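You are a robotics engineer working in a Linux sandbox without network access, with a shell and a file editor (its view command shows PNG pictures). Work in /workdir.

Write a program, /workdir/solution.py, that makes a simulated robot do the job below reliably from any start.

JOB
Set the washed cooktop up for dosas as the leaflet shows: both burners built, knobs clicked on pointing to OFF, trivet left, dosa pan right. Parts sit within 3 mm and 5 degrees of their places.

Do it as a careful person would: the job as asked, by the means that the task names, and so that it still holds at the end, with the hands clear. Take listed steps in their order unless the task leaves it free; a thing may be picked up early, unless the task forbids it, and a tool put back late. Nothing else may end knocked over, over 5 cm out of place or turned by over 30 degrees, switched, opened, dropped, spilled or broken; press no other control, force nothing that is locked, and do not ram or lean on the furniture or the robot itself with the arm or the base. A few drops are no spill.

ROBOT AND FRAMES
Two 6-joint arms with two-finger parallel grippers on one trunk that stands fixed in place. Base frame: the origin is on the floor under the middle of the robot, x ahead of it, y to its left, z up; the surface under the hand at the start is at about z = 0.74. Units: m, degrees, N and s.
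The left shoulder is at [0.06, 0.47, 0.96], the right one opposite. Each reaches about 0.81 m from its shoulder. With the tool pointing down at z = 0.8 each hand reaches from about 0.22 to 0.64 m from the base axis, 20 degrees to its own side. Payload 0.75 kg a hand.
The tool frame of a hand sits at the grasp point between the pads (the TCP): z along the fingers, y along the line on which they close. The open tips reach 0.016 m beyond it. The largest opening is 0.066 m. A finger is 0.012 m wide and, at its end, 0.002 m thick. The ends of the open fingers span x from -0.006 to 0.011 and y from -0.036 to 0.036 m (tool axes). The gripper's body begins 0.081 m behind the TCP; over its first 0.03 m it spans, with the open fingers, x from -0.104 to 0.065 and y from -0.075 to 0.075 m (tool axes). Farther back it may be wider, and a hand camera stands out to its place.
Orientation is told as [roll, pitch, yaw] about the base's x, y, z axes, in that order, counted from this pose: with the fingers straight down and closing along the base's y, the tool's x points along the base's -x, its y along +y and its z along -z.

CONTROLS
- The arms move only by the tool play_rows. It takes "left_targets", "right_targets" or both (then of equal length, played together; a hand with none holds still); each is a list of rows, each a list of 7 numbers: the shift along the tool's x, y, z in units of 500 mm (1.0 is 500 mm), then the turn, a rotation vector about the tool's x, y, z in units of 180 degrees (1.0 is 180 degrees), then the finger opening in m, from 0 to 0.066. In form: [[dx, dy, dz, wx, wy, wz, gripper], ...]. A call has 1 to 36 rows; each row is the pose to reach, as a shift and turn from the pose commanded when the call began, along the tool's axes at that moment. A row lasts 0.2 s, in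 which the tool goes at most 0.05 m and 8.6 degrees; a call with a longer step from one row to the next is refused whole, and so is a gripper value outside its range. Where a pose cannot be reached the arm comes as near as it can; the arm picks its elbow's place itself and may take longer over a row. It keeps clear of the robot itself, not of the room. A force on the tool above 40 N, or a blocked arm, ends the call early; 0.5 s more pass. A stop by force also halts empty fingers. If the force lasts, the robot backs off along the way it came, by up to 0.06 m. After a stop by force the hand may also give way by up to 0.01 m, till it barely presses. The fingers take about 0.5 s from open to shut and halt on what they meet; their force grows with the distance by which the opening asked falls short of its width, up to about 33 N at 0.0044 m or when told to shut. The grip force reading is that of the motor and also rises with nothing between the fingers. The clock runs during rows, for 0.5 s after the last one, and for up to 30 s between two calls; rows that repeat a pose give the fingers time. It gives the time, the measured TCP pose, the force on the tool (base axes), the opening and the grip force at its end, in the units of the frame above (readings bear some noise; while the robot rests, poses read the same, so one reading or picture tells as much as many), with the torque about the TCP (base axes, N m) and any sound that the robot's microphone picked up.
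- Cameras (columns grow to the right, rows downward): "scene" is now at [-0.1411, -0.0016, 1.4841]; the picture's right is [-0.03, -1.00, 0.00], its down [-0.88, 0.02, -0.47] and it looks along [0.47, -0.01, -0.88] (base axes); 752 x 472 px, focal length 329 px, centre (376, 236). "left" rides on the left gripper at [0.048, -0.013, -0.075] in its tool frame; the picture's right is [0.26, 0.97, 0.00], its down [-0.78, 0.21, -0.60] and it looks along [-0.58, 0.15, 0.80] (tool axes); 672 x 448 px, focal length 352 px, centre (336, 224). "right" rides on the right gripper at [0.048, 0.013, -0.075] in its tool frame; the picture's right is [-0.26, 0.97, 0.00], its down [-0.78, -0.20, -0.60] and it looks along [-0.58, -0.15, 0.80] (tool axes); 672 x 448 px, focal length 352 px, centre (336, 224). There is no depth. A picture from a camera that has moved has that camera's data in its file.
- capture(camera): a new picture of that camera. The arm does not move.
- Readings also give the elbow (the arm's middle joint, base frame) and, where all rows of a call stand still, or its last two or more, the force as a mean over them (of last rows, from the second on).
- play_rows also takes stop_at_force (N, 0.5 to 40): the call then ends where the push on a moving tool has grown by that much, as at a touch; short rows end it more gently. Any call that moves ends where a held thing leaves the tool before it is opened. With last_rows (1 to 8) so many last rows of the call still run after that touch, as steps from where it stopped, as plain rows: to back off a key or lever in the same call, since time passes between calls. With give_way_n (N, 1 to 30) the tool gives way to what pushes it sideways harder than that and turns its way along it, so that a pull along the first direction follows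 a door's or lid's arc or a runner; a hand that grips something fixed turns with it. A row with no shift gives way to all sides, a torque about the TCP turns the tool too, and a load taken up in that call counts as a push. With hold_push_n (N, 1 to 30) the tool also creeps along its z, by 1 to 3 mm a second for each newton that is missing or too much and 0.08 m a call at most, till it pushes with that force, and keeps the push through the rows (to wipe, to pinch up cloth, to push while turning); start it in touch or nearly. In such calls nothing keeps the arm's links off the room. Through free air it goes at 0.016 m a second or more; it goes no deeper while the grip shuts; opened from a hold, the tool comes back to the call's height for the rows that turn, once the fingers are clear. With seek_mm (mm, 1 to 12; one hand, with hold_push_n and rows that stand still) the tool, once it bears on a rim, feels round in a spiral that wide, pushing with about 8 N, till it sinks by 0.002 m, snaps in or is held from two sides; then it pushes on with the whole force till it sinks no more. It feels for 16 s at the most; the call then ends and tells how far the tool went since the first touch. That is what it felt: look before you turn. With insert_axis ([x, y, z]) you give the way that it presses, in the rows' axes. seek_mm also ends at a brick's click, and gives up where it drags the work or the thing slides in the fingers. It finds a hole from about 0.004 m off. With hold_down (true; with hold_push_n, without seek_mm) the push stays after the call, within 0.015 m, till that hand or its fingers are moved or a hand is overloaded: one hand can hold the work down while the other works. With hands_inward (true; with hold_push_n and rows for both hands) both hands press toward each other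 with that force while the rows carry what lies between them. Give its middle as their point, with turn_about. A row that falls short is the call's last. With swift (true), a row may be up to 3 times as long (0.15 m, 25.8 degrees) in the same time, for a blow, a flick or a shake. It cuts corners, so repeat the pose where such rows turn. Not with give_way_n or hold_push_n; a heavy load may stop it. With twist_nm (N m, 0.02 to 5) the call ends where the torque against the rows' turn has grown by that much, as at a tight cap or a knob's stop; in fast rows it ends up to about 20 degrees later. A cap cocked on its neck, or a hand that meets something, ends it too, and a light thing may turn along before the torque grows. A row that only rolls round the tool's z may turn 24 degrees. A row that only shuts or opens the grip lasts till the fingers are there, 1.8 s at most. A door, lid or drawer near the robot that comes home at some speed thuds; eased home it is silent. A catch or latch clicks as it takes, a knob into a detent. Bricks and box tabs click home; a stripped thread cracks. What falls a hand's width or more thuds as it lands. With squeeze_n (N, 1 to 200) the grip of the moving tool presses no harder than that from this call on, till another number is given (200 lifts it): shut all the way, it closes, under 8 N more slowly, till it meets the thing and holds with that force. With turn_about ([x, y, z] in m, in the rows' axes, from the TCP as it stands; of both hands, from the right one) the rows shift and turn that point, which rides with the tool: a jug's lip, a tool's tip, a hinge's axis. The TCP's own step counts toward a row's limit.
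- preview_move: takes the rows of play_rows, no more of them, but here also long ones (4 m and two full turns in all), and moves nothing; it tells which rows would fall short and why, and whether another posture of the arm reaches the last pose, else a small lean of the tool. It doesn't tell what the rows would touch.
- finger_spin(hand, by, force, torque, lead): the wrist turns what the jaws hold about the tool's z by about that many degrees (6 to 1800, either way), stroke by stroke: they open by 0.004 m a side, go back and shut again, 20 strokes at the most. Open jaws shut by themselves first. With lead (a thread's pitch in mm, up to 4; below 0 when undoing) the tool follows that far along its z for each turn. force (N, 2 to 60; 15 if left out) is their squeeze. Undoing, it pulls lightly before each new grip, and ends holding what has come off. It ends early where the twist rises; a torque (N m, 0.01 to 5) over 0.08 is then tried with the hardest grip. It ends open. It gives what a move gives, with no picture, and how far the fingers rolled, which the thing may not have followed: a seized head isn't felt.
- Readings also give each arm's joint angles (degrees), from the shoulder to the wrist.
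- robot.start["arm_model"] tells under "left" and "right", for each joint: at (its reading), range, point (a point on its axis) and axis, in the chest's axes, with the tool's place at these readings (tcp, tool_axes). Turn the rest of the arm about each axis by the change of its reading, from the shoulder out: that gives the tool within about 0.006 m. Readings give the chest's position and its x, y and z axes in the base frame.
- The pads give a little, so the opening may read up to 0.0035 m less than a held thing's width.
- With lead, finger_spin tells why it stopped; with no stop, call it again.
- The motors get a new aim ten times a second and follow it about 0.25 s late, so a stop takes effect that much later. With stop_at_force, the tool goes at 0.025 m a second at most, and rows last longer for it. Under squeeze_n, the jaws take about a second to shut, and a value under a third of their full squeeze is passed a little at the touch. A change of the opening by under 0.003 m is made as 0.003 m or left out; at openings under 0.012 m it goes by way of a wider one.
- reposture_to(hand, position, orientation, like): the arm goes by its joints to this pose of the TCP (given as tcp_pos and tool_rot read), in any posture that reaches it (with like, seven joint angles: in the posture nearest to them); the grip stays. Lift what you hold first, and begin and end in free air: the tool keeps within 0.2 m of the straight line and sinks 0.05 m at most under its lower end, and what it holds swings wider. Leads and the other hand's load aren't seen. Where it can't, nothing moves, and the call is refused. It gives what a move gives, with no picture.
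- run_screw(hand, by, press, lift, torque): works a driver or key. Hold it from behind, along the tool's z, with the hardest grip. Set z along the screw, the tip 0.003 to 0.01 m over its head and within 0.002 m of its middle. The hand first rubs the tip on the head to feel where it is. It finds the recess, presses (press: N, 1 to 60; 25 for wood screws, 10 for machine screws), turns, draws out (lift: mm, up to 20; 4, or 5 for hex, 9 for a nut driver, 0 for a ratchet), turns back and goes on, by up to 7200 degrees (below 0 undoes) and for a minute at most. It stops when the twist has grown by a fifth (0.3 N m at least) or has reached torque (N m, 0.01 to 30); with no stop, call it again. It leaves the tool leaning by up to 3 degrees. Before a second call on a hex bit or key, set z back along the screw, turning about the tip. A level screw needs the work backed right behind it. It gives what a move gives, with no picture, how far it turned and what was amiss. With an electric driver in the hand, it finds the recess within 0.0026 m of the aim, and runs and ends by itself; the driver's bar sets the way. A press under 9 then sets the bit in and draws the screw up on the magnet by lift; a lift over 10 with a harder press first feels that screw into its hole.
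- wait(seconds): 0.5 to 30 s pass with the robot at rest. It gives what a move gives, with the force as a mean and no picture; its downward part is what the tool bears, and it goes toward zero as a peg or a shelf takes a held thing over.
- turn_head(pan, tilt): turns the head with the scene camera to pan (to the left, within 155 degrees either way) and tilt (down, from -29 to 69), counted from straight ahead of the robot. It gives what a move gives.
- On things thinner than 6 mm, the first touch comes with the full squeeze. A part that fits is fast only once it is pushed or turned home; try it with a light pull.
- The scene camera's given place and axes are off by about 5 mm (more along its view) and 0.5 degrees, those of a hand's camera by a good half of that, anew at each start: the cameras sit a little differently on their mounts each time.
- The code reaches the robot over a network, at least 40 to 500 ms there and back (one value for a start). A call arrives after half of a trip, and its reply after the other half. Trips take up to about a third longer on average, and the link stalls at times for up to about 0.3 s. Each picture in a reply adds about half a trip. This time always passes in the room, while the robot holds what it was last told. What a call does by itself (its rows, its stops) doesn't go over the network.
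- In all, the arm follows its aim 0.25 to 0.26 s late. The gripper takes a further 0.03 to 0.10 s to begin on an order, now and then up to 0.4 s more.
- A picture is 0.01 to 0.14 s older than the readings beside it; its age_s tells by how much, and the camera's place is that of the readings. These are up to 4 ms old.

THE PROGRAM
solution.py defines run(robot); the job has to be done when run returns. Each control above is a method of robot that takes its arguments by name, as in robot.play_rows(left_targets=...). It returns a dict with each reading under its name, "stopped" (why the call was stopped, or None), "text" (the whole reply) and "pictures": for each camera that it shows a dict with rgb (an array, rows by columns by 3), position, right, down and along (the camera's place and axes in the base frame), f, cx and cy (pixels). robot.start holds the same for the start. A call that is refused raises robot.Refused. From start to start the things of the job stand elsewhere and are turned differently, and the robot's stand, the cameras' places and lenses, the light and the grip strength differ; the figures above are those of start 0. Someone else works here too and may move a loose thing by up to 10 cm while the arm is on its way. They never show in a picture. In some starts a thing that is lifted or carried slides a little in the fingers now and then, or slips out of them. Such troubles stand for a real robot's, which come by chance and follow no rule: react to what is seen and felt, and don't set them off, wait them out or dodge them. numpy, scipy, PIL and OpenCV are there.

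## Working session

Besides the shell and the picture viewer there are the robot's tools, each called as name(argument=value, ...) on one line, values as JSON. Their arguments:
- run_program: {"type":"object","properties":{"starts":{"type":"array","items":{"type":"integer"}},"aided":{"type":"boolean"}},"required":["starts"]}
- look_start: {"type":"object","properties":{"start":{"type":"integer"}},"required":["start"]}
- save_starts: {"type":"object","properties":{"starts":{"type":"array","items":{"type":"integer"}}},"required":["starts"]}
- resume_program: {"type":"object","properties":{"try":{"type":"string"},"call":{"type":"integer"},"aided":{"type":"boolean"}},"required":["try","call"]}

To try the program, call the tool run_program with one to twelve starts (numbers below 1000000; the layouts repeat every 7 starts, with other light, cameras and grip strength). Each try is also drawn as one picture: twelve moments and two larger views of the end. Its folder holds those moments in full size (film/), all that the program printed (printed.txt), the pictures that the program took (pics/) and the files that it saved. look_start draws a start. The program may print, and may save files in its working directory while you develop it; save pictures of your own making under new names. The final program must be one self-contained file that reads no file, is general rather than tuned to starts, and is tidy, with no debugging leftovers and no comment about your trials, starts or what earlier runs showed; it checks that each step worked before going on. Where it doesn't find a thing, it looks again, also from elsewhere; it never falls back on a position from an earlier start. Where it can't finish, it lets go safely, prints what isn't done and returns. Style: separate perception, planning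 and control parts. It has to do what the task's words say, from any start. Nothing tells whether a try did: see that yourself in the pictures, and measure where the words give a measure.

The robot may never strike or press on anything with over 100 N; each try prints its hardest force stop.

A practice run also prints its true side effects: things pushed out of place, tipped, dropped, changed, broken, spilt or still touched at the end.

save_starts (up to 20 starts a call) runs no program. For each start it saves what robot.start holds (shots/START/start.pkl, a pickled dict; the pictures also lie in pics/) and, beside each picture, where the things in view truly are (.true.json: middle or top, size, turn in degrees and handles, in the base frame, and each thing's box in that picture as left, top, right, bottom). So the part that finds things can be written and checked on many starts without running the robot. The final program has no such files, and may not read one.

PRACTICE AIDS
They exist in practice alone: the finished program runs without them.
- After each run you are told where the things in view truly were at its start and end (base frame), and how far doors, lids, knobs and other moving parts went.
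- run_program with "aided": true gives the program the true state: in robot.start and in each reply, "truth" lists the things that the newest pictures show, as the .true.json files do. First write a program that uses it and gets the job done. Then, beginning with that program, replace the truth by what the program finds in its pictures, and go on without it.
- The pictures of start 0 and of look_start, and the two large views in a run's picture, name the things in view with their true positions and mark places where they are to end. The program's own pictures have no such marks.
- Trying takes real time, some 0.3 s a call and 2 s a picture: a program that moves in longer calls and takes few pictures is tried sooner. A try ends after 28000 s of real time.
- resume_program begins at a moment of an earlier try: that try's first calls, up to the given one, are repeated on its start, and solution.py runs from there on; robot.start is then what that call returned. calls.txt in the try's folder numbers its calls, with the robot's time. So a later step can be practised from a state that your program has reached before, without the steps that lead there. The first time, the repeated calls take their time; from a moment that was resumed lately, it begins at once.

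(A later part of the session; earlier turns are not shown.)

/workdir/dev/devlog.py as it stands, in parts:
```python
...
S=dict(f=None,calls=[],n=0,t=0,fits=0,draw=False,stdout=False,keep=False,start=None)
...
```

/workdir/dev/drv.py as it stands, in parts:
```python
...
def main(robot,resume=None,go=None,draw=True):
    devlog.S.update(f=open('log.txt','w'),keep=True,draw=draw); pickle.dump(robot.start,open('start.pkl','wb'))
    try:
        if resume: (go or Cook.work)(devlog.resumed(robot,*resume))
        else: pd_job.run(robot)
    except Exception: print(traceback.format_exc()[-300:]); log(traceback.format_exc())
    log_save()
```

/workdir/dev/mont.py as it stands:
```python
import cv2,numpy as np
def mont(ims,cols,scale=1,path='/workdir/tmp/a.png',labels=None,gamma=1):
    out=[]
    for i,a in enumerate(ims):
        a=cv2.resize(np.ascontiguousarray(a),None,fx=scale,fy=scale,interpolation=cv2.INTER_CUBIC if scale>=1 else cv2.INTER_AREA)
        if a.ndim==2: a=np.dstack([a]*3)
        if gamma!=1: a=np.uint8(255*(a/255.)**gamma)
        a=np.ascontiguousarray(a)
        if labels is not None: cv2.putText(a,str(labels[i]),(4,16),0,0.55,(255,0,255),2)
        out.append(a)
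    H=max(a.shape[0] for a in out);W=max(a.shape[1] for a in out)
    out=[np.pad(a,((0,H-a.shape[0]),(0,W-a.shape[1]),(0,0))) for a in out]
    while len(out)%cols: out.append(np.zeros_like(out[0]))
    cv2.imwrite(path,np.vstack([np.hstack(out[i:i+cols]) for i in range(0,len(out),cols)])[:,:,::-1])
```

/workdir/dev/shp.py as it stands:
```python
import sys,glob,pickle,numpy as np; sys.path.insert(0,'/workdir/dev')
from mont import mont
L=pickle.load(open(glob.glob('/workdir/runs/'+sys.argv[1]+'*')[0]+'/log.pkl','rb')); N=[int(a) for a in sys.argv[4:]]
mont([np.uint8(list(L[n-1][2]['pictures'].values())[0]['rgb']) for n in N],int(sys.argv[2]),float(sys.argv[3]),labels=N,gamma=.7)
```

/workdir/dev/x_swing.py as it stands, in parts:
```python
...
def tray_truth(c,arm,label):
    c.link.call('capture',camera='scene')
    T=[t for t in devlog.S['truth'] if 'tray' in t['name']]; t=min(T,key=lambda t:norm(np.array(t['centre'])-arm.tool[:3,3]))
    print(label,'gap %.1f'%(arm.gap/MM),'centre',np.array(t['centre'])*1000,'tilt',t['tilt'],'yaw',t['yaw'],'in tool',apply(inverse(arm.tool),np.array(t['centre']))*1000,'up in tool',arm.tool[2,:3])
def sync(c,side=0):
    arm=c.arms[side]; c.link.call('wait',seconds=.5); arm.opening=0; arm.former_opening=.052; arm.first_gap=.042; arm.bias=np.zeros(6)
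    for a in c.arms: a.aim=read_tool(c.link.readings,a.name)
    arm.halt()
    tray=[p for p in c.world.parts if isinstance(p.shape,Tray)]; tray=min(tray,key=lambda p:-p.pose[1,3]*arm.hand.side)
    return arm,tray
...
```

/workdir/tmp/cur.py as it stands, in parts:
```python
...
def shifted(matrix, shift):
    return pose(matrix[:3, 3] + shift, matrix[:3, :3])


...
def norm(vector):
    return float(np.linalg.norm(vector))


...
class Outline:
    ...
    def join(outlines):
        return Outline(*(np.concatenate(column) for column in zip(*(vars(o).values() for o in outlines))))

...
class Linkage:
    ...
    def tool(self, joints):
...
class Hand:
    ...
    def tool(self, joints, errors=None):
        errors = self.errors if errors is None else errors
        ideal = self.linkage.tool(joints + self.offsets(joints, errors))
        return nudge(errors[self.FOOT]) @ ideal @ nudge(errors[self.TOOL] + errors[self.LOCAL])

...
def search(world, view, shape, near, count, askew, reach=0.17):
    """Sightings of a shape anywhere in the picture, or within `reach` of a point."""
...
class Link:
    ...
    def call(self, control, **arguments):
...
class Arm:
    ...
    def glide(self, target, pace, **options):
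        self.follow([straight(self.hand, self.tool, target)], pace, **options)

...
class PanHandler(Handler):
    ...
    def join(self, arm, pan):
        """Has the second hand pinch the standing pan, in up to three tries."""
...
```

```bash
cd /workdir; awk -F'[][ ]' '($2>=475 && $2<=549)' runs/106_start209/log.txt | grep -v "sighting\|TRUTH" | cut -c1-200 | head -70; sed -n '488,498p' runs/106_start209/calls.txt | cut -c1-250
```

```text
[475 1181s]   fit left cooktop  BAD sup 0.249 len 99 sur 1.22 [-0.04 -0.15 -0.3  -0.05  0.    0.02] sd [0.29 0.26 0.33 0.1  0.09 0.08]
[475 1181s]   fit left burner cup  OK sup 0.832 len 180 sur 1.98 [ 0.13 -0.5   0.59 -0.04 -0.02 -0.01] sd [0.14 0.14 0.27 0.11 0.11 0.12]
[475 1181s]   fit left drip tray  OK sup 0.575 len 636 sur 2.08 [-0.15  0.24 -0.84  0.17 -0.15 -0.01] sd [0.07 0.07 0.11 0.2  0.2  0.12]
[475 1181s] MISFIT left drip tray [-1.98  1.95  0.82] lean 0.379 yaw 0
[475 1181s] ===== left drip tray left adjust reseat tilt 38.4 38.4 w 43 cost 6.52 goal [ -0.  135.  -10.9] 0
[476 1188s]   short [ 0.06  0.18 -0.11 -0.29  0.09  0.  ] [ 1  1  1 -1 -1  1] bias [-0.04  0.    0.04 -0.04 -0.19 -0.01] fr [ 0.05 -0.11 -0.18 -0.02 -0.13 -0.14]
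[477 1188s]   fit left cooktop  BAD sup 0.182 len 89 sur 0.517 [ 0.12 -0.06 -0.02 -0.05 -0.03  0.03] sd [0.62 0.31 0.51 0.13 0.09 0.16]
[477 1188s]   fit left burner cup  OK sup 0.83 len 178 sur 1.33 [-0.36  0.46  0.18  0.09 -0.05 -0.02] sd [0.17 0.12 0.1  0.1  0.12 0.17]
[477 1188s]   settle [ 0.39 -0.27  0.19 -0.37  0.16  0.15]
[478 1192s] at grip [ 0.2  -1.05 -1.15  0.37 -0.16 -0.03] dz 0.483
[479 1193s] STOP play_rows stopped in row 3 (left hand): the held thing left the tool; the commanded pose is now the measured one
[480 1194s] gap 0 well
[481 1194s] SETBACK the grip doesn't hold
[483 1199s]   short [ 0.07 -0.17  0.22 -0.45 -0.18  0.13] [ 1 -1  1  1  1  1] bias [0. 0. 0. 0. 0. 0.] fr [ 0.05 -0.09 -0.19  0.01 -0.14 -0.14]
[484 1205s]   short [-0.03  0.26  0.15  0.05 -0.3  -0.04] [-1 -1 -1  1 -1  1] bias [ 0.01 -0.03  0.04 -0.09 -0.04  0.03] fr [ 0.06 -0.07 -0.17 -0.04 -0.16 -0.13]
[485 1205s]   fit left cooktop  BAD sup 0.181 len 97 sur 0.981 [-0.42 -0.14 -0.23 -0.03  0.09  0.02] sd [0.39 0.33 0.54 0.12 0.11 0.11]
[485 1205s]   fit left burner cup  OK sup 0.811 len 173 sur 0.746 [ 0.28 -0.05  0.32 -0.01 -0.04 -0.  ] sd [0.17 0.17 0.34 0.14 0.14 0.17]
[485 1205s]   fit left drip tray  BAD sup 0.115 len 635 sur 0.868 [-0.11  0.15  0.24  0.01  0.03  0.  ] sd [0.13 0.14 0.29 0.23 0.23 0.17]
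[486 1208s]   short [ 0.05 -0.02 -0.05 -0.08  0.17  0.02] [ 1 -1  1 -1 -1 -1] bias [ 0.01  0.02  0.07 -0.08 -0.1   0.02] fr [ 0.06 -0.1  -0.18 -0.03 -0.13 -0.13]
[487 1208s]   fit left cooktop  OK sup 0.533 len 100 sur 1.89 [ 0.21  0.21 -0.9   0.02 -0.02 -0.03] sd [0.18 0.21 0.3  0.1  0.09 0.08]
[487 1208s]   fit left burner cup  OK sup 0.801 len 150 sur 1.14 [ 0.09 -0.3   0.13  0.01 -0.01 -0.04] sd [0.16 0.15 0.27 0.11 0.1  0.1 ]
[487 1208s]   fit left drip tray  BAD sup 0.106 len 551 sur 0.245 [-0.03  0.05 -0.02 -0.    0.02  0.  ] sd [0.18 0.19 0.33 0.22 0.21 0.1 ]
[487 1208s]   fit left drip tray  OK sup 0.551 len 659 sur 4.24 [  3.63 -18.23   1.46  -3.79  -0.86   0.01] sd [0.09 0.1  0.13 0.29 0.31 0.12]
[487 1208s]   fit left drip tray  OK sup 0.484 len 563 sur 1.6 [ 0.37  0.12  0.11 -0.19  0.15 -0.01] sd [0.09 0.07 0.19 0.21 0.21 0.12]
[487 1208s] MISFIT left drip tray [  1.86 -15.93   2.62] lean 5.04 yaw 0
[487 1208s] ===== left drip tray left adjust reseat tilt 34.1 34.1 w 43 cost 4.25 goal [  0.  135.  -10.9] 0
[488 1214s]   short [-0.02  0.03  0.04  0.04 -0.16 -0.19] [-1  1  1  1 -1 -1] bias [ 0.02  0.01  0.07 -0.1  -0.06  0.02] fr [ 0.07 -0.1  -0.19 -0.02 -0.15 -0.13]
[489 1214s]   fit left cooktop  BAD sup 0.437 len 156 sur 0.883 [-0.15 -0.08 -0.42  0.03  0.05  0.02] sd [0.37 0.26 0.15 0.04 0.07 0.13]
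[489 1214s]   fit left burner cup  OK sup 0.79 len 177 sur 1.79 [-0.45 -0.82 -0.29 -0.06  0.   -0.01] sd [0.18 0.13 0.14 0.11 0.13 0.16]
[489 1214s]   fit left burner cup  OK sup 0.501 len 251 sur 2.09 [ 0.64  0.53 -0.59  0.03 -0.07  0.1 ] sd [0.18 0.29 0.13 0.08 0.13 0.1 ]
[489 1214s]   settle [ 0.32  0.56  0.34  0.01  0.18 -0.09]
[490 1218s] at grip [-0.74 -0.65 -0.41 -0.04 -0.35 -0.01] dz 0.885
[491 1219s] gap 43.8 well
[493 1223s]   short [2.04 0.54 0.22 0.69 1.05 0.3 ] [-1 -1  1  1 -1 -1] bias [ 0.01  0.02  0.07 -0.09 -0.09 -0.02] fr [ 0.07 -0.09 -0.18 -0.02 -0.13 -0.12]
[493 1223s]   settle [20.55 16.12  9.66 -0.5  -1.97  1.76]
[494 1227s]   short [1.83 0.48 0.59 1.22 0.09 0.22] [1 1 1 1 1 1] bias [1.65 0.16 0.12 0.21 0.56 0.04] fr [ 0.02 -0.14 -0.16  0.03 -0.18 -0.15]
[494 1227s]   settle [18.48 16.05  9.41  0.26 -1.74  1.38]
[495 1230s]   short [1.77 0.42 0.43 0.97 0.24 0.42] [1 1 1 1 1 1] bias [2.   0.26 0.3  1.03 0.58 0.09] fr [ 0.07 -0.1  -0.11  0.08 -0.17 -0.12]
[495 1230s]   settle [17.42 15.22  8.01  0.2  -1.62  1.22]
[496 1233s]   short [1.85 0.45 0.14 0.13 0.43 0.8 ] [1 1 1 1 1 1] bias [2.   0.35 0.39 1.6  0.63 0.17] fr [ 0.12 -0.05 -0.07  0.13 -0.15 -0.08]
[496 1233s] SETBACK the hand is blocked
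[498 1238s]   short [ 0.1   0.38 -0.52  0.03  0.27  0.22] [-1 -1  1  1  1 -1] bias [0. 0. 0. 0. 0. 0.] fr [ 0.17 -0.01 -0.06  0.15 -0.11 -0.03]
[499 1244s]   short [ 0.1  -0.39  0.36  0.06 -0.12 -0.1 ] [-1  1 -1 -1  1  1] bias [ 0.02  0.08 -0.12  0.01  0.05  0.04] fr [ 0.16 -0.05 -0.11  0.15 -0.08 -0.05]
[500 1244s]   fit left cooktop  OK sup 0.56 len 202 sur 2.13 [-0.05 -0.53 -0.51 -0.16 -0.08 -0.1 ] sd [0.26 0.17 0.46 0.12 0.1  0.08]
[500 1244s]   fit left burner cup  OK sup 0.791 len 182 sur 3.17 [0.59 0.54 0.01 0.02 0.05 0.01] sd [0.13 0.16 0.28 0.13 0.11 0.11]
[500 1244s]   fit left drip tray  BAD sup 0.178 len 641 sur 0.465 [ 0.   -0.13 -0.02  0.    0.   -0.  ] sd [0.15 0.1  0.23 0.23 0.24 0.12]
[501 1247s]   short [-0.09  0.32 -0.57 -0.04  0.45  0.01] [ 1 -1  1 -1 -1 -1] bias [ 0.04 -0.   -0.04  0.02  0.03  0.02] fr [ 0.15 -0.09 -0.14  0.14 -0.09 -0.06]
[502 1247s]   fit left cooktop  OK sup 0.669 len 169 sur 0.941 [-0.28  0.07 -0.33  0.02  0.1   0.07] sd [0.22 0.15 0.28 0.09 0.09 0.09]
[502 1247s]   fit left burner cup  OK sup 0.74 len 148 sur 2.06 [ 0.37  0.35  0.09 -0.01  0.01 -0.03] sd [0.17 0.15 0.28 0.1  0.1  0.11]
[502 1247s]   fit left drip tray  BAD sup 0.263 len 552 sur 1.88 [-0.51 -0.02 -0.13  0.01 -0.01  0.01] sd [0.13 0.1  0.28 0.21 0.22 0.13]
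[502 1247s]   fit left drip tray  OK sup 0.586 len 657 sur 1.46 [-5.2  -0.38 -0.21 -0.76  1.18  0.  ] sd [0.08 0.07 0.15 0.23 0.21 0.14]
[502 1247s]   fit left drip tray  OK sup 0.538 len 547 sur 2.03 [ 0.26  0.35  0.26  0.01  0.05 -0.01] sd [0.08 0.07 0.2  0.18 0.16 0.13]
[502 1247s] MISFIT left drip tray [ -3.09 -16.06   2.7 ] lean 5.95 yaw 0
[502 1247s] ===== left drip tray left adjust reseat tilt 34.1 34.1 w 43 cost 3.71 goal [  0.  135.  -10.9] 0
[503 1253s]   short [ 0.08  0.21 -0.01  0.26  0.08 -0.  ] [-1  1  1  1 -1 -1] bias [ 0.02  0.06 -0.22  0.01  0.12  0.03] fr [ 0.14 -0.12 -0.19  0.15 -0.14 -0.06]
[504 1253s]   fit left cooktop  BAD sup 0.481 len 181 sur 1.33 [-0.09 -0.47 -0.42  0.03  0.01  0.02] sd [0.31 0.17 0.12 0.04 0.06 0.1 ]
[504 1253s]   fit left burner cup  OK sup 0.814 len 204 sur 1.4 [ 0.52 -0.59 -0.24 -0.06 -0.07 -0.06] sd [0.16 0.12 0.15 0.11 0.13 0.16]
[504 1253s]   fit left burner cup  OK sup 0.53 len 228 sur 1.42 [ 0.02  0.36 -0.26 -0.   -0.08 -0.01] sd [0.18 0.27 0.12 0.08 0.12 0.1 ]
[504 1253s]   settle [ 1.54  0.8   2.46  0.06 -0.3   0.1 ]
[505 1255s]   short [ 0.03  0.01 -0.04 -0.55 -0.24  0.54] [ 0  0  0  1  1 -1] bias [ 0.04  0.1  -0.22  0.06  0.14  0.02] fr [ 0.13 -0.1  -0.19  0.17 -0.14 -0.06]
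[505 1255s]   settle [-1.34 -0.06  1.64 -0.14  0.47 -0.3 ]
[506 1257s]   short [-0.05  0.02 -0.09  0.44  0.37 -0.47] [ 0  0  0 -1 -1  1] bias [ 0.04  0.1  -0.22 -0.09  0.09  0.16] fr [ 0.13 -0.1  -0.19  0.12 -0.17 -0.11]
[506 1257s]   settle [ 0.89  0.02  2.37 -0.26 -0.12  0.2 ]
[507 1260s] at grip [-0.83 -0.98 -0.38  0.14 -0.21  0.22] dz 1
[508 1262s] gap 42.4 well
[510 1266s]   short [2.35 0.08 0.61 1.12 0.94 0.73] [-1 -1  1  1 -1 -1] bias [ 0.04  0.1  -0.22 -0.    0.16  0.07] fr [ 0.13 -0.1  -0.19  0.08 -0.2  -0.16]
[510 1266s]   settle [24.1  19.18  6.94  0.1  -2.26  1.57]
[511 1269s]   short [2.12 0.18 0.59 1.15 0.13 0.54] [1 0 1 1 1 1] bias [ 1.99  0.12 -0.01  0.72  0.7   0.4 ] fr [ 0.08 -0.11 -0.14  0.13 -0.2  -0.2 ]
[511 1269s]   settle [20.43 18.63  6.2   0.49 -1.63  1.43]
[512 1273s]   short [ 2.1   0.17  0.54  0.49 -0.02  0.81] [1 1 1 1 1 1] bias [2.   0.2  0.18 1.47 0.73 0.53] fr [ 0.13 -0.11 -0.09  0.18 -0.19 -0.15]
488 1214.2 s play_rows
489 1214.3 s capture
490 1217.5 s play_rows
491 1219.1 s play_rows
492 1219.2 s capture
493 1223.2 s play_rows
494 1226.6 s play_rows
495 1230.0 s play_rows
496 1233.4 s play_rows
497 1235.0 s play_rows
498 1238.0 s play_rows
```

```bash
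cd /workdir; cat dev/p9_arm.py; grep -n "class Tray" -A28 dev/p4_shapes.py; grep -n "class Cooktop" -A40 dev/p4_shapes.py
```

```text
from p8b_pan import *  #dev

# ======================================================================================
# Control 1: moving the soft arms.
# ======================================================================================

JOINT_STIFFNESS = np.array([0.75, 4.6, 4.0, 0.6, 1.1, 0.18])  # N m a degree
LOAD_FRICTION = np.array([0, 0.44, 0.44, 0, 0, 0])  # of what a load adds to the torque
STILL = np.array([0.07, 0.1, 0.12, 0.06, 0.06, 0.15])  # degrees; a joint that has less to go is left at rest
STRETCHED = 68  # degrees at the elbow
FAST, CARRY, SLOW, CREEP = 0.035, 0.026, 0.010, 0.004  # m a row


class Setback(Exception):
    """A step didn't go as planned; it may be tried again."""


class Impasse(Exception):
    """The job can't go on."""


class Link:
    """The robot's controls, with the newest readings and the sounds that were heard."""

    def __init__(self, robot):
        self.robot, self.readings, self.sounds = robot, robot.start, ""

    def call(self, control, **arguments):
        try:
            reply = getattr(self.robot, control)(**arguments)
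        except self.robot.Refused as refusal:
            log("REFUSED", control, refusal)  #dev
            raise Setback(str(refusal)) from refusal
        log_call(control, arguments, reply)  #dev
        self.sounds += str(reply.get("heard", ""))
        if "left_tcp_pos" in reply:
            self.readings = reply
        return reply

    def capture(self, camera):
        return Picture(self.call("capture", camera=camera)["pictures"][camera])


class Arm:
    """Leads each joint's aim ahead of where it is to be, by its sag and its friction."""

    def __init__(self, link, hand):
        self.link, self.hand, self.name = link, hand, hand.name
        self.aim = read_tool(link.readings, self.name)
        self.opening = self.former_opening = self.first_gap = OPEN
        self.load = 0.0
        self.bias, self.extra_friction, self.last_ways = np.zeros((3, 6))

    @property
    def joints(self):
        return self.hand.linkage.joints(read_tool(self.link.readings, self.name))

    @property
    def tool(self):
        return self.hand.tool(self.joints)

    @property
    def gap(self):
        return self.link.readings[self.name + "_finger_gap"]

    def reposture(self, tool):
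        angles = Rotation.from_matrix(tool[:3, :3] @ FINGERS_DOWN).as_euler("xyz", degrees=True)
        like = np.insert(self.hand.linkage.joints(tool), 2, 0)
        try:
            reply = self.link.call("reposture_to", hand=self.name, position=tool[:3, 3].tolist(),
                                   orientation=angles.tolist(), like=like.tolist())
            self.aim = read_tool(reply, self.name) if reply["stopped"] else tool
        except Setback:
            self.aim = read_tool(self.link.readings, self.name)

    def halt(self):
        """After a stop the robot aims at a pose that it doesn't tell; this makes it aim where the arm is."""
        self.load = max(self.load, 0.0)
        self.reposture(self.hand.linkage.tool(self.joints + self.lead(self.joints, np.zeros(6))))

    def row(self, aim):
        return [*(difference(self.aim, aim) / np.repeat([0.5, np.pi], 3)).tolist(), self.opening]

    def yielding(self, joints, force):
        """How far the joints give under a force at the TCP."""
        return self.hand.linkage.jacobian(joints).T @ force / DEG / JOINT_STIFFNESS

    def lead(self, joints, ways):
        """How far the aim has to be ahead of joints that move these ways (1, -1, or 0 at rest). In a stretched arm
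        the friction of shoulder or elbow would read as a large force, unless the other leans the same way."""
        if joints[ELBOW] < STRETCHED and self.load > 3:
            ways = np.where(ways == 0, 0.5 * np.r_[0, ways[ELBOW], ways[SHOULDER], 0, 0, 0], ways)
        give = self.yielding(joints, self.load * UP) if self.load else np.zeros(6)
        friction = joint_friction(joints) + self.extra_friction + (self.load > 0) * LOAD_FRICTION * np.abs(give)
        return ways * friction - gravity_sag(joints) + self.bias + give

    def aims_along(self, path):
        """The aims that take the joints along a path. At the end they let up, so that the joints don't creep on."""
        ways, aims = np.zeros(6), []
        for index, joints in enumerate(path):
            ahead = path[index:] - joints
            moves = np.abs(ahead) > STILL
            ways = np.where(moves.any(0), np.sign(ahead[moves.argmax(0), range(6)]), ways)
            if index == 0:
                aims.append(joints + self.lead(joints, 0.6 * ways))
            aims.append(joints + self.lead(joints, ways))
        self.last_ways = ways
        aims += [aims[-1], aims[-1], path[-1] + self.lead(path[-1], 0 * ways)]
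        return [self.hand.linkage.tool(aim) for aim in aims]

    def learn(self, wanted):
        """Takes what a free move fell short by, or a resting joint drifted by, into the next one."""
        short = wanted - self.joints
        short -= (self.last_ways == 0) * np.clip(short, -STILL, STILL)
        log("  short", wanted - self.joints, self.last_ways.astype(int), "bias", self.bias, "fr", self.extra_friction)  #dev
        self.bias = np.clip(self.bias + short - 0.8 * np.clip(short, -0.5, 0.5) * np.abs(self.last_ways), -2, 2)
        self.extra_friction = np.clip(self.extra_friction + 0.1 * np.clip(short, -0.5, 0.5) * self.last_ways, -0.2, 0.4)

    def follow(self, legs, pace, **options):
        follow({self: legs}, pace, **options)

    def glide(self, target, pace, **options):
        self.follow([straight(self.hand, self.tool, target)], pace, **options)

    def settle(self, target, point=(0, 0, 0), tolerance=1.0 * MM, height_tolerance=4 * MM, tries=5):
        """Corrects until a point of the tool is at its place, by the nimble wrist alone where that will do."""
        allowed = np.array([tolerance, tolerance, height_tolerance, 1.5 * DEG, 1.5 * DEG, 0.7 * DEG])

        def miss(joints):
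            tool = self.hand.tool(joints)
            return np.r_[apply(tool, point) - apply(target, point),
                         turn_vector(tool[:3, :3] @ target[:3, :3].T)] / allowed

        stuck = 0
        for _ in range(tries):
            joints = self.joints
            log("  settle", miss(joints) * allowed / U6)  #dev
            if norm(miss(joints)[:2]) < 1 and np.abs(miss(joints)).max() < 1:
                return
            goal = improved(joints, miss, [3, 4, 5])
            if np.abs(miss(goal)).max() < 0.75:
                self.follow([np.array([joints, goal])], CREEP)
            else:
                self.glide(target, CREEP)
            stuck += norm((miss(self.joints) * allowed)[:3]) > max(4 * MM, 0.75 * norm((miss(joints) * allowed)[:3]))
            if stuck == 3:
                raise Setback("the hand is blocked")
        log("  settle gave up", miss(self.joints) * allowed / U6)  #dev

    def relax(self):
        """Stops pressing or bearing, and stays where it is."""
        self.load = 0.0
        self.glide(self.tool, CREEP, free=False)

    def set_opening(self, opening, rows=3, **options):
        self.former_opening, self.opening = self.opening or self.former_opening, float(np.clip(opening, 0, OPEN))
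        play({self: [self.aim] * rows}, **options)
        self.first_gap = self.gap


def play(moves, **options):
    """Plays rows that take each arm through its aims, in calls of the allowed length. Tells why they stopped, if so."""
    steps, previous = [], [arm.aim for arm in moves]
    for aims in zip(*moves.values()):
        strides = [difference(first, last) for first, last in zip(previous, aims)]
        count = 1 + int(max(max(norm(stride[:3]) / 0.048, norm(stride[3:]) / (8.3 * DEG)) for stride in strides))
        steps += [[first @ nudge(stride * (index + 1) / count) for first, stride in zip(previous, strides)]
                  for index in range(count)]
        previous = aims
    link = next(iter(moves)).link
    for first in range(0, len(steps), 36):
        chunks = dict(zip(moves, zip(*steps[first:first + 36])))
        rows = {arm.name + "_targets": [arm.row(aim) for aim in chunk] for arm, chunk in chunks.items()}
        reply = link.call("play_rows", **rows, **options)
        for arm, chunk in chunks.items():
            arm.aim = chunk[-1]
            if reply["stopped"] or "hold_push_n" in options:
                arm.halt()
        if reply["stopped"]:
            return reply["stopped"]
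    return None


def paced(arms, legs, pace):
    """The joints of legs that these arms go together, one set a row, starting and ending gently."""
    lengths = []
    for arm, leg in zip(arms, legs):
        tools = [arm.hand.linkage.tool(joints) for joints in leg]
        steps = [difference(first, last) for first, last in zip(tools, tools[1:])]
        lengths.append([max(norm(step[:3]), 0.27 * norm(step[3:]), 1e-9) for step in steps])
    rows = np.r_[0, np.cumsum(np.max(lengths, axis=0))] / pace
    count = int(np.ceil(rows[-1] + min(rows[-1], 2)))
    speeds = np.minimum(np.minimum(np.arange(count) + 1, count - np.arange(count)), 3)
    marks = np.cumsum(speeds) / speeds.sum() * rows[-1]
    return [np.array([np.interp(marks, rows, column) for column in leg.T]).T for leg in legs]


def follow(routes, pace, free=True, **options):
    """Moves each arm along its legs of joints. The move is `free` if nothing holds the hands back."""
    if any(leg is None for legs in routes.values() for leg in legs):
        raise Setback("a pose is out of reach")
    stages = [paced(routes, legs, pace) for legs in zip(*routes.values()) if np.ptp(legs, axis=1).max() > 0.01]
    paths = {arm: np.vstack([arm.joints] + [stage[index] for stage in stages]) for index, arm in enumerate(routes)}
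    if stopped := play({arm: arm.aims_along(path) for arm, path in paths.items()}, **options):
        raise Setback(stopped)
    for arm, path in paths.items() if free else ():
        arm.learn(path[-1])
148:class Tray(Part):
149-    """Its shiny steps would match a leaning outline anywhere, so it is always taken to lie flat."""
150-    name, roughness, least_support, askew = "drip tray", 0.8 * MM, 0.3, spread((0, 0, 5), 0)
151-    HOLE, LIP_TOP = 0.048, 0.0015
152-    RIM, LIP = circle(0.0878, 0.0105, 0, step=1.5 * MM), circle(0.049, 0.0015, 0, step=1.5 * MM)
153-    hulls = hoop((46.5, 0), (46.5, 4), (89.5, 9), (86, 14))
154-
155-    def outline(self, eye):
156-        edges = Outline.join([silhouette(self.RIM, 0.0017, 0.0017, eye, 1),
157-                              silhouette(self.LIP, 0.0024, 0.0024, eye, -1)])
158-        return Outline.join([edges, tinted(edges, 0, 0.5)])
159-
160-
161-class Support(Part):
162-    name, period = "pan support", 90
163-    CLEARANCE = 2 * MM  # round a tray
164-    RING = circle(0.096, 0.0026, 1, step=2 * MM)
165-    PRONG = np.array([(44, 27.5), (66, 22.5), (84, 11.7), (89, 8), (98, 8), (98, 27.5), (96, 30.8), (45.7, 30.8)]) * MM
166-    PRONG_FRAMES = [pose(rotation=rot_z(angle) @ rot_x(90)) for angle in (0, 90, 180, 270)]
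167-    hulls = hoop((90.4, 0), (90.4, 7), (102, 7), (102, 0)) + [
168-        apply(frame, [(r * MM, z * MM, side * MM) for r, z in ((44, 27), (44, 30.8), (98, 30.8), (98, 7), (89, 7))
169-                      for side in (-1, 1)]) for frame in PRONG_FRAMES]
170-
171-    def outline(self, eye):
172-        lines = [silhouette(self.RING, 0.0056, 0.0038, eye, side) for side in (-1, 1)]
173-        for frame in self.PRONG_FRAMES:
174-            edges = Outline.join(prism(self.PRONG, -1.1 * MM, 1.1 * MM, apply(inverse(frame), eye), 1)).moved(frame)
175-            lines.append(edges[edges.points[:, 2] > 0.0125])
176-        return Outline.join(lines)
34:class Cooktop:
35-    """Its origin lies on the top, halfway between the burners; x points to the back."""
36-    name, period, height, roughness, least_support = "cooktop", 360, 0.0, 0.0, 0.5
37-    ABOVE_TABLE = 0.0937
38-    BURNER_Y, DIAL_X, WELL_RADIUS = 0.135, -0.1657, 0.0834
39-    FRONT, BACK, HALF_WIDTH = -0.2047, 0.1258, 0.2698
40-    SOCKET_TOP, DIAL_TOP = -0.0428, 0.0019
41-    LABELS = ((0.037, 0.0), (0.0, 0.0459), (-0.012, -0.0449))
42-    hulls = [block((FRONT, BACK), (-HALF_WIDTH, HALF_WIDTH), (0,))]
43-    SURROUNDINGS = (block((0.18, 0.4), (-0.24, 0.24), (0.06,)), block((0.21, 0.4), (-0.24, 0.24), (0.32,)),
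44-                    block((0.39, 0.6), (-1.2, 1.2), (0.6,)), block((0.073, 0.085), (0.27, 0.292), (-0.037,)))
45-
46-    def __init__(self):
47-        lines = [rectangle(self.FRONT, self.BACK, -self.HALF_WIDTH, self.HALF_WIDTH, 0, 0, weight=0.25, step=3 * MM)]
48-        sockets = []
49-        for y in (-self.BURNER_Y, self.BURNER_Y):
50-            lines.append(circle(self.WELL_RADIUS, 0, 1, centre=(0, y), step=2 * MM))
51-            lines.append(circle(0.0265, self.DIAL_TOP, -1, centre=(self.DIAL_X, y), weight=0.5))
52-            for label_x, label_y in np.add(self.LABELS, (self.DIAL_X, y)):
53-                lines.append(rectangle(label_x - 0.0054, label_x + 0.0054, label_y - 0.0139, label_y + 0.0139,
54-                                       0.0002, 1))
55-            sockets += [circle(radius, self.SOCKET_TOP, sign, centre=(0, y), weight=0.5)
56-                        for radius, sign in ((0.024, -1), (0.0184, 1))]
57-        self.top, self.sockets = Outline.join(lines), Outline.join(sockets)
58-
59-    def outline(self, eye):
60-        points = self.sockets.points
61-        crossing = points + (eye - points) * -points[:, 2:] / (eye[2] - points[:, 2:])
62-        off_burner = np.hypot(crossing[:, 0], crossing[:, 1] - np.sign(points[:, 1]) * self.BURNER_Y)
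63-        lines = [self.top, self.sockets[off_burner < self.WELL_RADIUS - 3 * MM]]
64-        for y in (-self.BURNER_Y, self.BURNER_Y):
65-            lines += flanks((0.0027, 0.003), (0.0027, 0.011), eye, -1, YELLOW, centre=(self.DIAL_X, y))
66-        return Outline.join(lines)
67-
68-
69-class Part:
70-    """A loose part. A search tries it at `scan_turns`; `least_support` of its outline has to show.
71-    Once it has been found, another turn of it has to fit better by `least_lead` to be believed.
72-    `askew` is the spread of its pose where it has fallen onto others."""
73-    period, roughness, scan_turns, least_support, least_lead = 0, 0.0, (0,), 0.45, 0.025
74-    askew = spread((0, 0, 5), (5, 5, 0))
```

```bash
cd /workdir; cat > tmp/resstat.py <<'E'
import sys,re,glob,numpy as np
rows=[]
for d in sorted(glob.glob('runs/*')):
    n=int(d.split('/')[1][:3])
    if n<int(sys.argv[1]): continue
    try: L=open(d+'/log.txt').read().splitlines()
    except: continue
    last=None;cur=None
    for l in L:
        m=re.search(r'MISFIT (\w+) drip tray \[(.*?)\] lean ([\d.e-]+)',l)
        if m:
            last=(np.array(m[2].split(),float),float(m[3]))
            if cur: cur['after']=last; rows.append(cur); cur=None
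        m=re.search(r'\[(\d+) .*===== (\w+) drip tray (\w+) adjust reseat tilt ([\d.]+)',l)
        if m:
            if cur: rows.append(cur)
            cur=dict(d=d[5:],call=m[1],side=m[2],hand=m[3],tilt=float(m[4]),before=last,sb=[],after=None)
        elif cur and 'SETBACK' in l and 'was put' not in l: cur['sb'].append(l.split('SETBACK')[1][:26])
    if cur: rows.append(cur)
for r in rows:
    f=lambda m:'   none' if m is None else '%5.1f/%3.1f'%(np.hypot(*m[0][:2]),m[1])
    print(r['d'],r['call'],r['side'][0],r['hand'][0],'%3.0f'%r['tilt'],f(r['before']),'->',f(r['after']),';'.join(r['sb']))
E
python3 tmp/resstat.py 75 | head -90; grep -n "^EASE" dev/*.py
```

```text
076_start0 104 l l  34  21.4/1.1 ->   8.3/1.0 
076_start0 118 l l  38   8.3/1.0 ->   8.6/1.0  stopped in row 8 (left ha
076_start0 131 l l  34   8.6/1.0 ->   2.9/0.9  stopped in row 9 (left ha
076_start0 183 r r  26  13.6/2.9 ->   4.4/0.2 
076_start2 101 l l  34  26.0/0.9 ->   4.2/0.1 
076_start2 173 r r  34  12.5/0.7 ->   1.7/0.1 
076_start3 105 l l  30  40.6/0.3 ->   2.7/0.3 
076_start4 104 l l  34  20.6/1.3 ->   6.4/2.4 
076_start4 118 l l  34   6.4/2.4 ->   2.4/0.2 
076_start4 170 r r  38  25.3/0.6 ->   5.3/0.3 
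076_start5 104 l l  38  82.1/0.7 ->   8.2/1.0 
076_start5 120 l l  34   8.2/1.0 ->   3.6/0.2 
076_start5 194 r r  30  13.9/0.5 ->   3.2/0.7 
089_start73 120 l l  34  19.6/1.6 ->   3.4/0.4 
089_start82 97 l l  34   7.4/0.3 ->   1.7/0.3 
095_start119 167 l l  38   4.1/0.3 ->   4.2/0.0  the grip doesn't hold
100_start132 108 l l  34   8.2/0.1 ->   3.4/0.1 
100_start141 112 l l  34   6.7/1.8 ->  12.6/3.6  the fingers have met some
100_start141 121 l l  34  12.6/3.6 ->  13.3/3.7  the hand is blocked
100_start141 137 l l  38  13.3/3.7 ->   4.4/0.1 
103_start209 97 l l  34  14.4/4.6 ->   4.4/0.3 
105_start45 96 l l  34  11.2/1.2 ->   4.2/0.6 
106_start209 190 l l  34   2.4/0.3 ->   3.9/0.5  stopped in row 7 (left ha
106_start209 315 l l  34   3.8/0.3 ->   2.8/0.3 
106_start209 362 l l  34  11.0/0.8 ->   3.8/0.2 
106_start209 475 l l  38   2.8/0.4 ->  16.0/5.0  the grip doesn't hold
106_start209 487 l l  34  16.0/5.0 ->  16.4/6.0  the hand is blocked
106_start209 502 l l  34  16.4/6.0 ->  15.5/5.7  the hand is blocked
106_start209 519 l l  30  15.5/5.7 ->  15.6/5.7  the hand is blocked
106_start209 536 l l  30  15.6/5.7 ->   4.1/0.3 
dev/p7_paths.py:9:EASE = 0.012 * UP
```

```bash
cd /workdir; cat dev/drv.py; cat solution.py; grep -n "def raised" -A12 dev/*.py; awk -F'[][ ]' '($2>=112 && $2<=150)' runs/100_start141/log.txt | grep  "TRUTH\|SETBACK\|=====\|settle\|gap" | cut -c1-170 | head -40
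```

```text
from pd_job import *
import pd_job,devlog,pickle,traceback
def main(robot,resume=None,go=None,draw=True):
    devlog.S.update(f=open('log.txt','w'),keep=True,draw=draw); pickle.dump(robot.start,open('start.pkl','wb'))
    try:
        if resume: (go or Cook.work)(devlog.resumed(robot,*resume))
        else: pd_job.run(robot)
    except Exception: print(traceback.format_exc()[-300:]); log(traceback.format_exc())
    log_save()
import sys; sys.path.insert(0,'/workdir/dev')
from x_swing import *
def run(robot): main(robot,('098_start209',119),misplace([(0,[(-30,15),(-55,25),(-80,35),(-105,45),(20,45),(0,-60),(50,0),(-60,-60)]),(1,[(-35,-20),(-70,-40),(-100,-55),(30,-60)])]),draw=False)
dev/p7_paths.py:130:def raised(hand, tool, height):
dev/p7_paths.py-131-    """The pose lifted to a height, and drawn toward the shoulder where that is out of reach."""
dev/p7_paths.py-132-    lifted = shifted(tool, UP * max(height - tool[2, 3], 0))
dev/p7_paths.py-133-    inward = unit(hand.linkage.shoulder - apply(lifted, (0, 0, -HAND))) * [1, 1, 0]
dev/p7_paths.py-134-    for back in np.arange(0, 0.1, 0.01):
dev/p7_paths.py-135-        if joint_margin(hand.joints_for(shifted(lifted, back * inward))) > 0:
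dev/p7_paths.py-136-            return shifted(lifted, back * inward)
dev/p7_paths.py-137-    return lifted
dev/p7_paths.py-138-
dev/p7_paths.py-139-
dev/p7_paths.py-140-def route(hand, relief, first, last, carried=None, clearance=0.02):
dev/p7_paths.py-141-    """Legs that lead up, across as low as is clear, and down again; None if there are none."""
dev/p7_paths.py-142-    points = np.vstack([BODY, finger_points(OPEN)])
[112 295s] TRUTH left Tray [592.  75. 833.] z [817. 849.] yaw -75 tilt 4 | est-true [-2.47  1.55 -3.13] dyaw 0 lean 1.82
[112 295s] ===== left drip tray left adjust reseat tilt 34.1 34.1 w 43 cost 7.5 goal [  0.  135.  -10.9] 0
[114 301s]   settle [ 1.34  0.71  1.32 -0.06 -0.02  0.14]
[115 303s]   settle [ 0.06  0.31  0.98 -0.17  0.27  0.  ]
[116 306s] SETBACK the fingers have met something
[121 317s] TRUTH left Tray [587.  73. 833.] z [817. 848.] yaw -67 tilt 5 | est-true [-0.06 -3.6  -0.83] dyaw 0 lean 3.62
[121 317s] ===== left drip tray left adjust reseat tilt 34.1 34.1 w 43 cost 4.57 goal [  0.  135.  -10.9] 0
[123 323s]   settle [ 1.11  0.88 -2.44  0.24  0.19 -0.26]
[124 325s]   settle [ 0.04 -0.08 -2.25 -0.09  0.44 -0.14]
[126 330s] gap 43.7 well
[127 330s] TRUTH gripped Tray [587.  73. 833.] z [817. 849.] yaw -67 tilt 5 | est-true [-0.17 -3.59 -0.7 ] dyaw 0 lean 3.62
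[128 333s]   settle [13.99 14.87  6.21  0.58 -1.38  0.75]
[129 336s]   settle [13.98 15.42  6.78  0.62 -1.09  1.06]
[130 340s]   settle [14.25 14.73  6.    0.27 -1.04  1.16]
[131 343s] SETBACK the hand is blocked
[137 356s] TRUTH left Tray [597.  80. 833.] z [817. 849.] yaw -72 tilt 4 | est-true [-0.7  -3.37 -0.38] dyaw 0 lean 3.7
[137 356s] ===== left drip tray left adjust reseat tilt 38.4 38.4 w 43 cost 5.5 goal [  0.  135.  -10.9] 0
[139 363s]   settle [ 1.99  0.74 -1.18  0.13 -0.18 -0.01]
[140 365s]   settle [ 0.23 -0.15 -1.89 -0.37  0.59  0.29]
[142 370s] gap 43.7 well
[143 370s] TRUTH gripped Tray [598.  79. 833.] z [816. 851.] yaw -70 tilt 5 | est-true [-1.77 -2.26 -0.39] dyaw 0 lean 3.7
[144 374s]   settle [-1.07  0.61 -3.18  0.53  0.45 -0.18]
[145 376s]   settle [-0.64  0.67 -2.64  0.34  0.36  0.12]
[145 376s] gap 43.7 over
[146 376s] TRUTH over Tray [574.  96. 893.] z [877. 908.] yaw -70 tilt 4 | est-true [ 22.23 -19.26 -60.39] dyaw 0 lean 3.7
[147 381s] gap 43.7 down
[148 381s] TRUTH down Tray [583.  82. 836.] z [821. 850.] yaw -70 tilt 3 | est-true [13.23 -5.26 -3.39] dyaw 0 lean 3.7
```

```bash
cd /workdir; python3 dev/shp.py 106_start209 3 0.6 487 492 502; cat dev/p7_paths.py | sed -n 1,110p
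```

```text
from p6_search import *  #dev

# ======================================================================================
# Planning 1: what stands in the way, and paths that keep clear of it.
# ======================================================================================

OPEN = 0.066
FINGERTIP = np.array([0.0042, 0.0, 0.016])
EASE = 0.012 * UP


def lattice(xs, ys, zs, step=0.015):
    axes = [np.linspace(low, high, int(np.ceil((high - low) / step)) + 1) for low, high in (xs, ys, zs)]
    return block(*axes)


def shell(xs, ys, zs):
    points = lattice(xs, ys, zs)
    return points[np.isclose(points[:, :, None], np.array([xs, ys, zs])).any((1, 2))]


BODY = np.vstack([shell((-0.104, 0.065), (-0.075, 0.075), (-0.115, -0.081)),
                  shell((0.03, 0.07), (-0.035, 0.035), (-0.1, -0.066)),
                  lattice((-0.11, 0.07), (-0.06, 0.06), (-0.15, -0.15), 0.03),
                  lattice((-0.05, 0.05), (-0.05, 0.05), (-0.24, -0.24), 0.05)])


def finger_points(gap, shares=(0, 0.1, 0.2, 0.35, 0.5, 0.75, 1, 1.25)):
    """Points along the edges of both fingers, in the tool frame."""
    tip = np.array([(-0.6, 0, 16), (9, 0, 16), (9, 2.5, 16), (-0.6, 2.5, 16)])
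    root = np.array([(-21, 5, -40), (21, 5, -40), (21, 27, -40), (-21, 27, -40)])
    points = np.vstack([tip + share * (root - tip) for share in shares])
    return np.vstack([Fingers(gap).points(points, side) for side in (-1, 1)])


class Relief:
    """The height of the table and of all that stands on it, as a map."""
    CELL, CORNER, SIZE = 0.0025, np.array([-0.3, -1.0]), (600, 800)

    def __init__(self, world, without=()):
        cooktop = world.cooktop.pose
        self.heights = np.full(self.SIZE, world.table_height, np.float32)
        self.paint(apply(cooktop, Cooktop.hulls[0]))
        for y in (-Cooktop.BURNER_Y, Cooktop.BURNER_Y):
            self.paint(apply(cooktop, rim_points(Cooktop.WELL_RADIUS, Cooktop.SOCKET_TOP, 40, (0, y))), sunk=True)
            self.paint(apply(cooktop, rim_points(0.004, 0.017, 8, (Cooktop.DIAL_X, y))))
        for hull in Cooktop.SURROUNDINGS:
            self.paint(apply(cooktop, hull))
        for hull in (PLATFORM, *ARM_BASES):
            self.paint(hull)
        for part in world.parts:
            if part.pose is not None and part.holder is None and part not in without:
                for hull in part.shape.hulls:
                    self.paint(apply(part.pose, hull))
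        self._widened = {}

    def cells(self, points):
        return np.rint((points[..., :2] - self.CORNER) / self.CELL).astype(np.int32)

    def paint(self, hull, sunk=False):
        cells = self.cells(hull).clip(0, np.subtract(self.SIZE, 1))
        low, high = cells.min(0), cells.max(0) + 1
        patch, top = self.heights[low[0]:high[0], low[1]:high[1]], hull[:, 2].max()
        mask = np.zeros(patch.shape, np.uint8)
        cv2.fillConvexPoly(mask, cv2.convexHull(np.int32((cells - low)[:, ::-1])), 1)
        patch[(mask > 0) & (sunk | (patch < top))] = top

    def above(self, points, berth):
        """The points' heights over the highest thing within `berth` of each."""
        radius = round(berth / self.CELL)
        if radius not in self._widened:
            self._widened[radius] = widened(self.heights, radius)
        cells = self.cells(points).clip(0, np.subtract(self.SIZE, 1))
        return points[..., 2] - self._widened[radius][cells[..., 0], cells[..., 1]]


def leg_through(hand, tools):
    """The joints through tool poses that lie close together, or None if they leave the arm's range."""
    leg = [hand.joints_for(tool) for tool in tools]
    margins = [joint_margin(joints) for joints in leg]
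    if not min(margins) > min(margins[0] - 2, -4) or np.abs(np.diff(leg, axis=0)).max() > 60:
        return None
    return np.array(leg)


def improved(joints, miss, free):
    """The joints after a step of the free ones that makes `miss(joints)` least."""
    steps = np.eye(6)[free]
    slopes = np.array([miss(joints + 0.01 * step) - miss(joints) for step in steps]).T / 0.01
    return joints - np.linalg.lstsq(slopes, miss(joints), rcond=None)[0] @ steps


def with_joint_at_rest(hand, leg, resting):
    """A leg that takes the fingertips the same way; the hand turns a little instead of that joint."""
    def miss(joints):
        here = hand.tool(joints)
        return np.r_[apply(here, FINGERTIP) - apply(wanted, FINGERTIP), 0.02 * difference(wanted, here)[3:]]

    steps, free = [leg[0]], np.delete(range(6), resting)
    for wanted in map(hand.tool, leg[1:]):
        steps.append(reduce(lambda joints, _: improved(joints, miss, free), range(3), steps[-1]))
    return np.array(steps)


def straight(hand, first, last):
    shift, rotation = last[:3, 3] - first[:3, 3], turn_vector(first[:3, :3].T @ last[:3, :3])
    shares = np.linspace(0, 1, 2 + int(norm(shift) / 0.02 + norm(rotation) / 0.15))
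    return leg_through(hand, [pose(first[:3, 3] + s * shift, first[:3, :3] @ turn(s * rotation)) for s in shares])

Traceback (most recent call last):
  File "/workdir/dev/shp.py", line 4, in <module>
    mont([np.uint8(list(L[n-1][2]['pictures'].values())[0]['rgb']) for n in N],int(sys.argv[2]),float(sys.argv[3]),labels=N,gamma=.7)
                        ~^^^^^
IndexError: list index out of range
```

View /workdir/tmp/a.png

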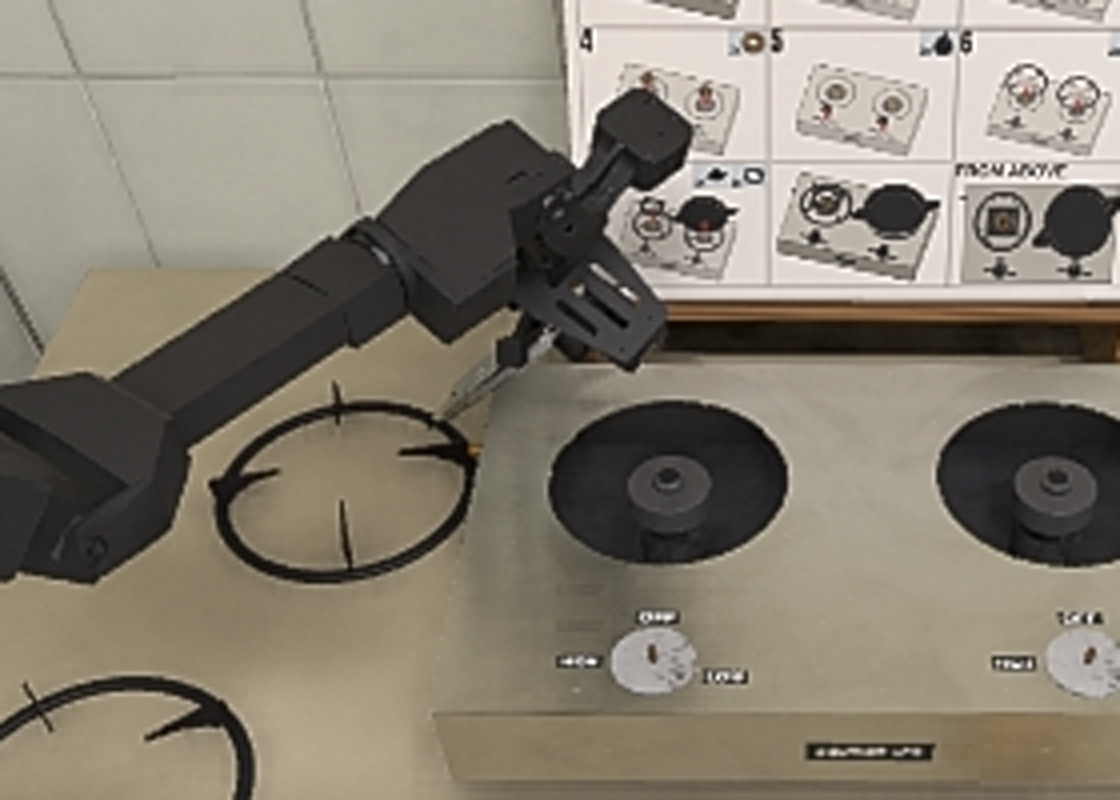

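```bash
cd /workdir; cat >> dev/x_swing.py <<'E'
def lift_test(steps):
  def go(c):
    arm,tray=sync(c); arm.load=0; tray_truth(c,arm,'gripped'); t0=arm.tool
    print('tool',t0[:3,3]*1000,'axes',t0[:3,:3].T.round(2).tolist())
    for s in steps:
        try: arm.glide(shifted(t0,np.array(s)*MM),SLOW,free=False)
        except Setback as e: print('stop',e)
        c.link.call('capture',camera='scene')
        t=min([t for t in devlog.S['truth'] if 'tray' in t['name']],key=lambda t:norm(np.array(t['centre'])-arm.tool[:3,3]))
        print(s,((arm.tool-t0)[:3,3]/MM).round(1),'gap %.1f'%(arm.gap/MM),np.array(t['centre'])*1000,t['tilt'],c.link.readings[arm.name+'_contact_force'])
  return go
E
grep -n "def resumed" -A14 dev/devlog.py
cat > solution.py <<'E'
import sys; sys.path.insert(0,'/workdir/dev')
from x_swing import *
def run(robot): main(robot,('098_start209',119),lift_test([(0,0,10),(0,0,20),(0,0,30),(0,0,40),(0,0,50),(0,0,60)]),draw=False)
E
```

```text
49:def resumed(robot,run,n):
50-    import glob
51-    S['n'],crew=pickle.load(open(glob.glob('/workdir/runs/'+run+'*')[0]+'/state_%03d.pkl'%n,'rb')); crew.link.robot=robot; return crew
52-
53-def log_misfit(c,place):
54-    from p0_geometry import inverse,yaw_of,lean_of,wrap
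55-    m=inverse(c.world.cooktop.pose@place.seat)@place.part.pose; p=place.kind.period
56-    log('MISFIT',place.name,m[:3,3]*1000,'lean',lean_of(m),'yaw',wrap(yaw_of(m),p) if p else 0); log_truth(c,place.part,'left')
57-
58-def why():
59-    import sys; return sys.exc_info()[1]
```

resume_program(try="106_start209", call=492, aided=true)

```text
start 209: the program ran to its end; ended at 1237 s after 15 calls; force stops 0; side effects: hob tray left is still touched; picture: runs/107_start209/film.png
truly, at the start (base frame, m): burner cup middle [0.317, 0.074, 0.776], turned -100.0 degrees; washed drip tray middle [0.285, 0.223, 0.747], turned -89.0 degrees; brass burner crown middle [0.335, -0.155, 0.748], turned -97.0 degrees; washed pan support middle [0.674, 0.35, 0.755], turned -76.0 degrees; burner cup middle [0.337, -0.024, 0.776], turned -91.0 degrees; washed drip tray middle [0.31, -0.475, 0.747], turned -91.0 degrees; brass burner crown middle [0.25, -0.068, 0.748], turned -85.0 degrees; washed pan support middle [0.378, 0.457, 0.755], turned -51.0 degrees; washed trivet middle [0.244, -0.286, 0.745], turned -89.0 degrees; washed dosa pan middle [0.652, -0.515, 0.753], turned 23.0 degrees; cooktop knob middle [0.232, 0.055, 0.756], turned -71.0 degrees; cooktop knob middle [0.241, -0.171, 0.756], turned -179.0 degrees
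truly, at the end (base frame, m): burner cup middle [0.585, 0.083, 0.801], turned -141.0 degrees; washed drip tray middle [0.586, 0.079, 0.856], turned -103.0 degrees; brass burner crown middle [0.335, -0.155, 0.748], turned -97.0 degrees; washed pan support middle [0.674, 0.35, 0.755], turned -76.0 degrees; burner cup middle [0.585, -0.185, 0.8], turned -41.0 degrees; washed drip tray middle [0.31, -0.475, 0.747], turned -91.0 degrees; brass burner crown middle [0.25, -0.068, 0.748], turned -85.0 degrees; washed pan support middle [0.378, 0.457, 0.755], turned -51.0 degrees; washed trivet middle [0.244, -0.286, 0.745], turned -89.0 degrees; washed dosa pan middle [0.652, -0.515, 0.753], turned 23.0 degrees; cooktop knob middle [0.232, 0.055, 0.756], turned -71.0 degrees; cooktop knob middle [0.241, -0.171, 0.756], turned -179.0 degrees; leaflet middle [0.849, -0.05, 0.993], turned -90.0 degrees
gripped gap 43.6 centre [587.  70. 834.] tilt 7 yaw -110.0 in tool [-4.17 68.39 -2.76] up in tool [-0.49 -0.28 -0.82]
tool [557.13  10.09 848.82] axes [[-0.84, 0.23, -0.49], [0.4, 0.87, -0.28], [0.37, -0.43, -0.82]]
(0, 0, 10) [ 0.5  0.5 10.3] gap 40.7 [583.  71. 837.] 14 [4.5, -3.5, -0.6]
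(0, 0, 20) [ 1.6  2.9 20.1] gap 38.4 [583.  71. 842.] 21 [-3.2, 2.9, -1.2]
(0, 0, 30) [ 3.5  5.7 27.5] gap 36.7 [583.  73. 845.] 26 [-0.2, 1.2, 0.0]
(0, 0, 40) [ 5.   9.7 34.4] gap 34.7 [584.  75. 849.] 31 [2.0, 0.6, -1.0]
(0, 0, 50) [ 6.8 13.5 40.1] gap 33.0 [585.  77. 852.] 35 [-3.2, 5.8, -2.5]
(0, 0, 60) [ 8.5 17.4 46.6] gap 31.3 [586.  79. 856.] 38 [-1.5, 4.4, -3.4]
```

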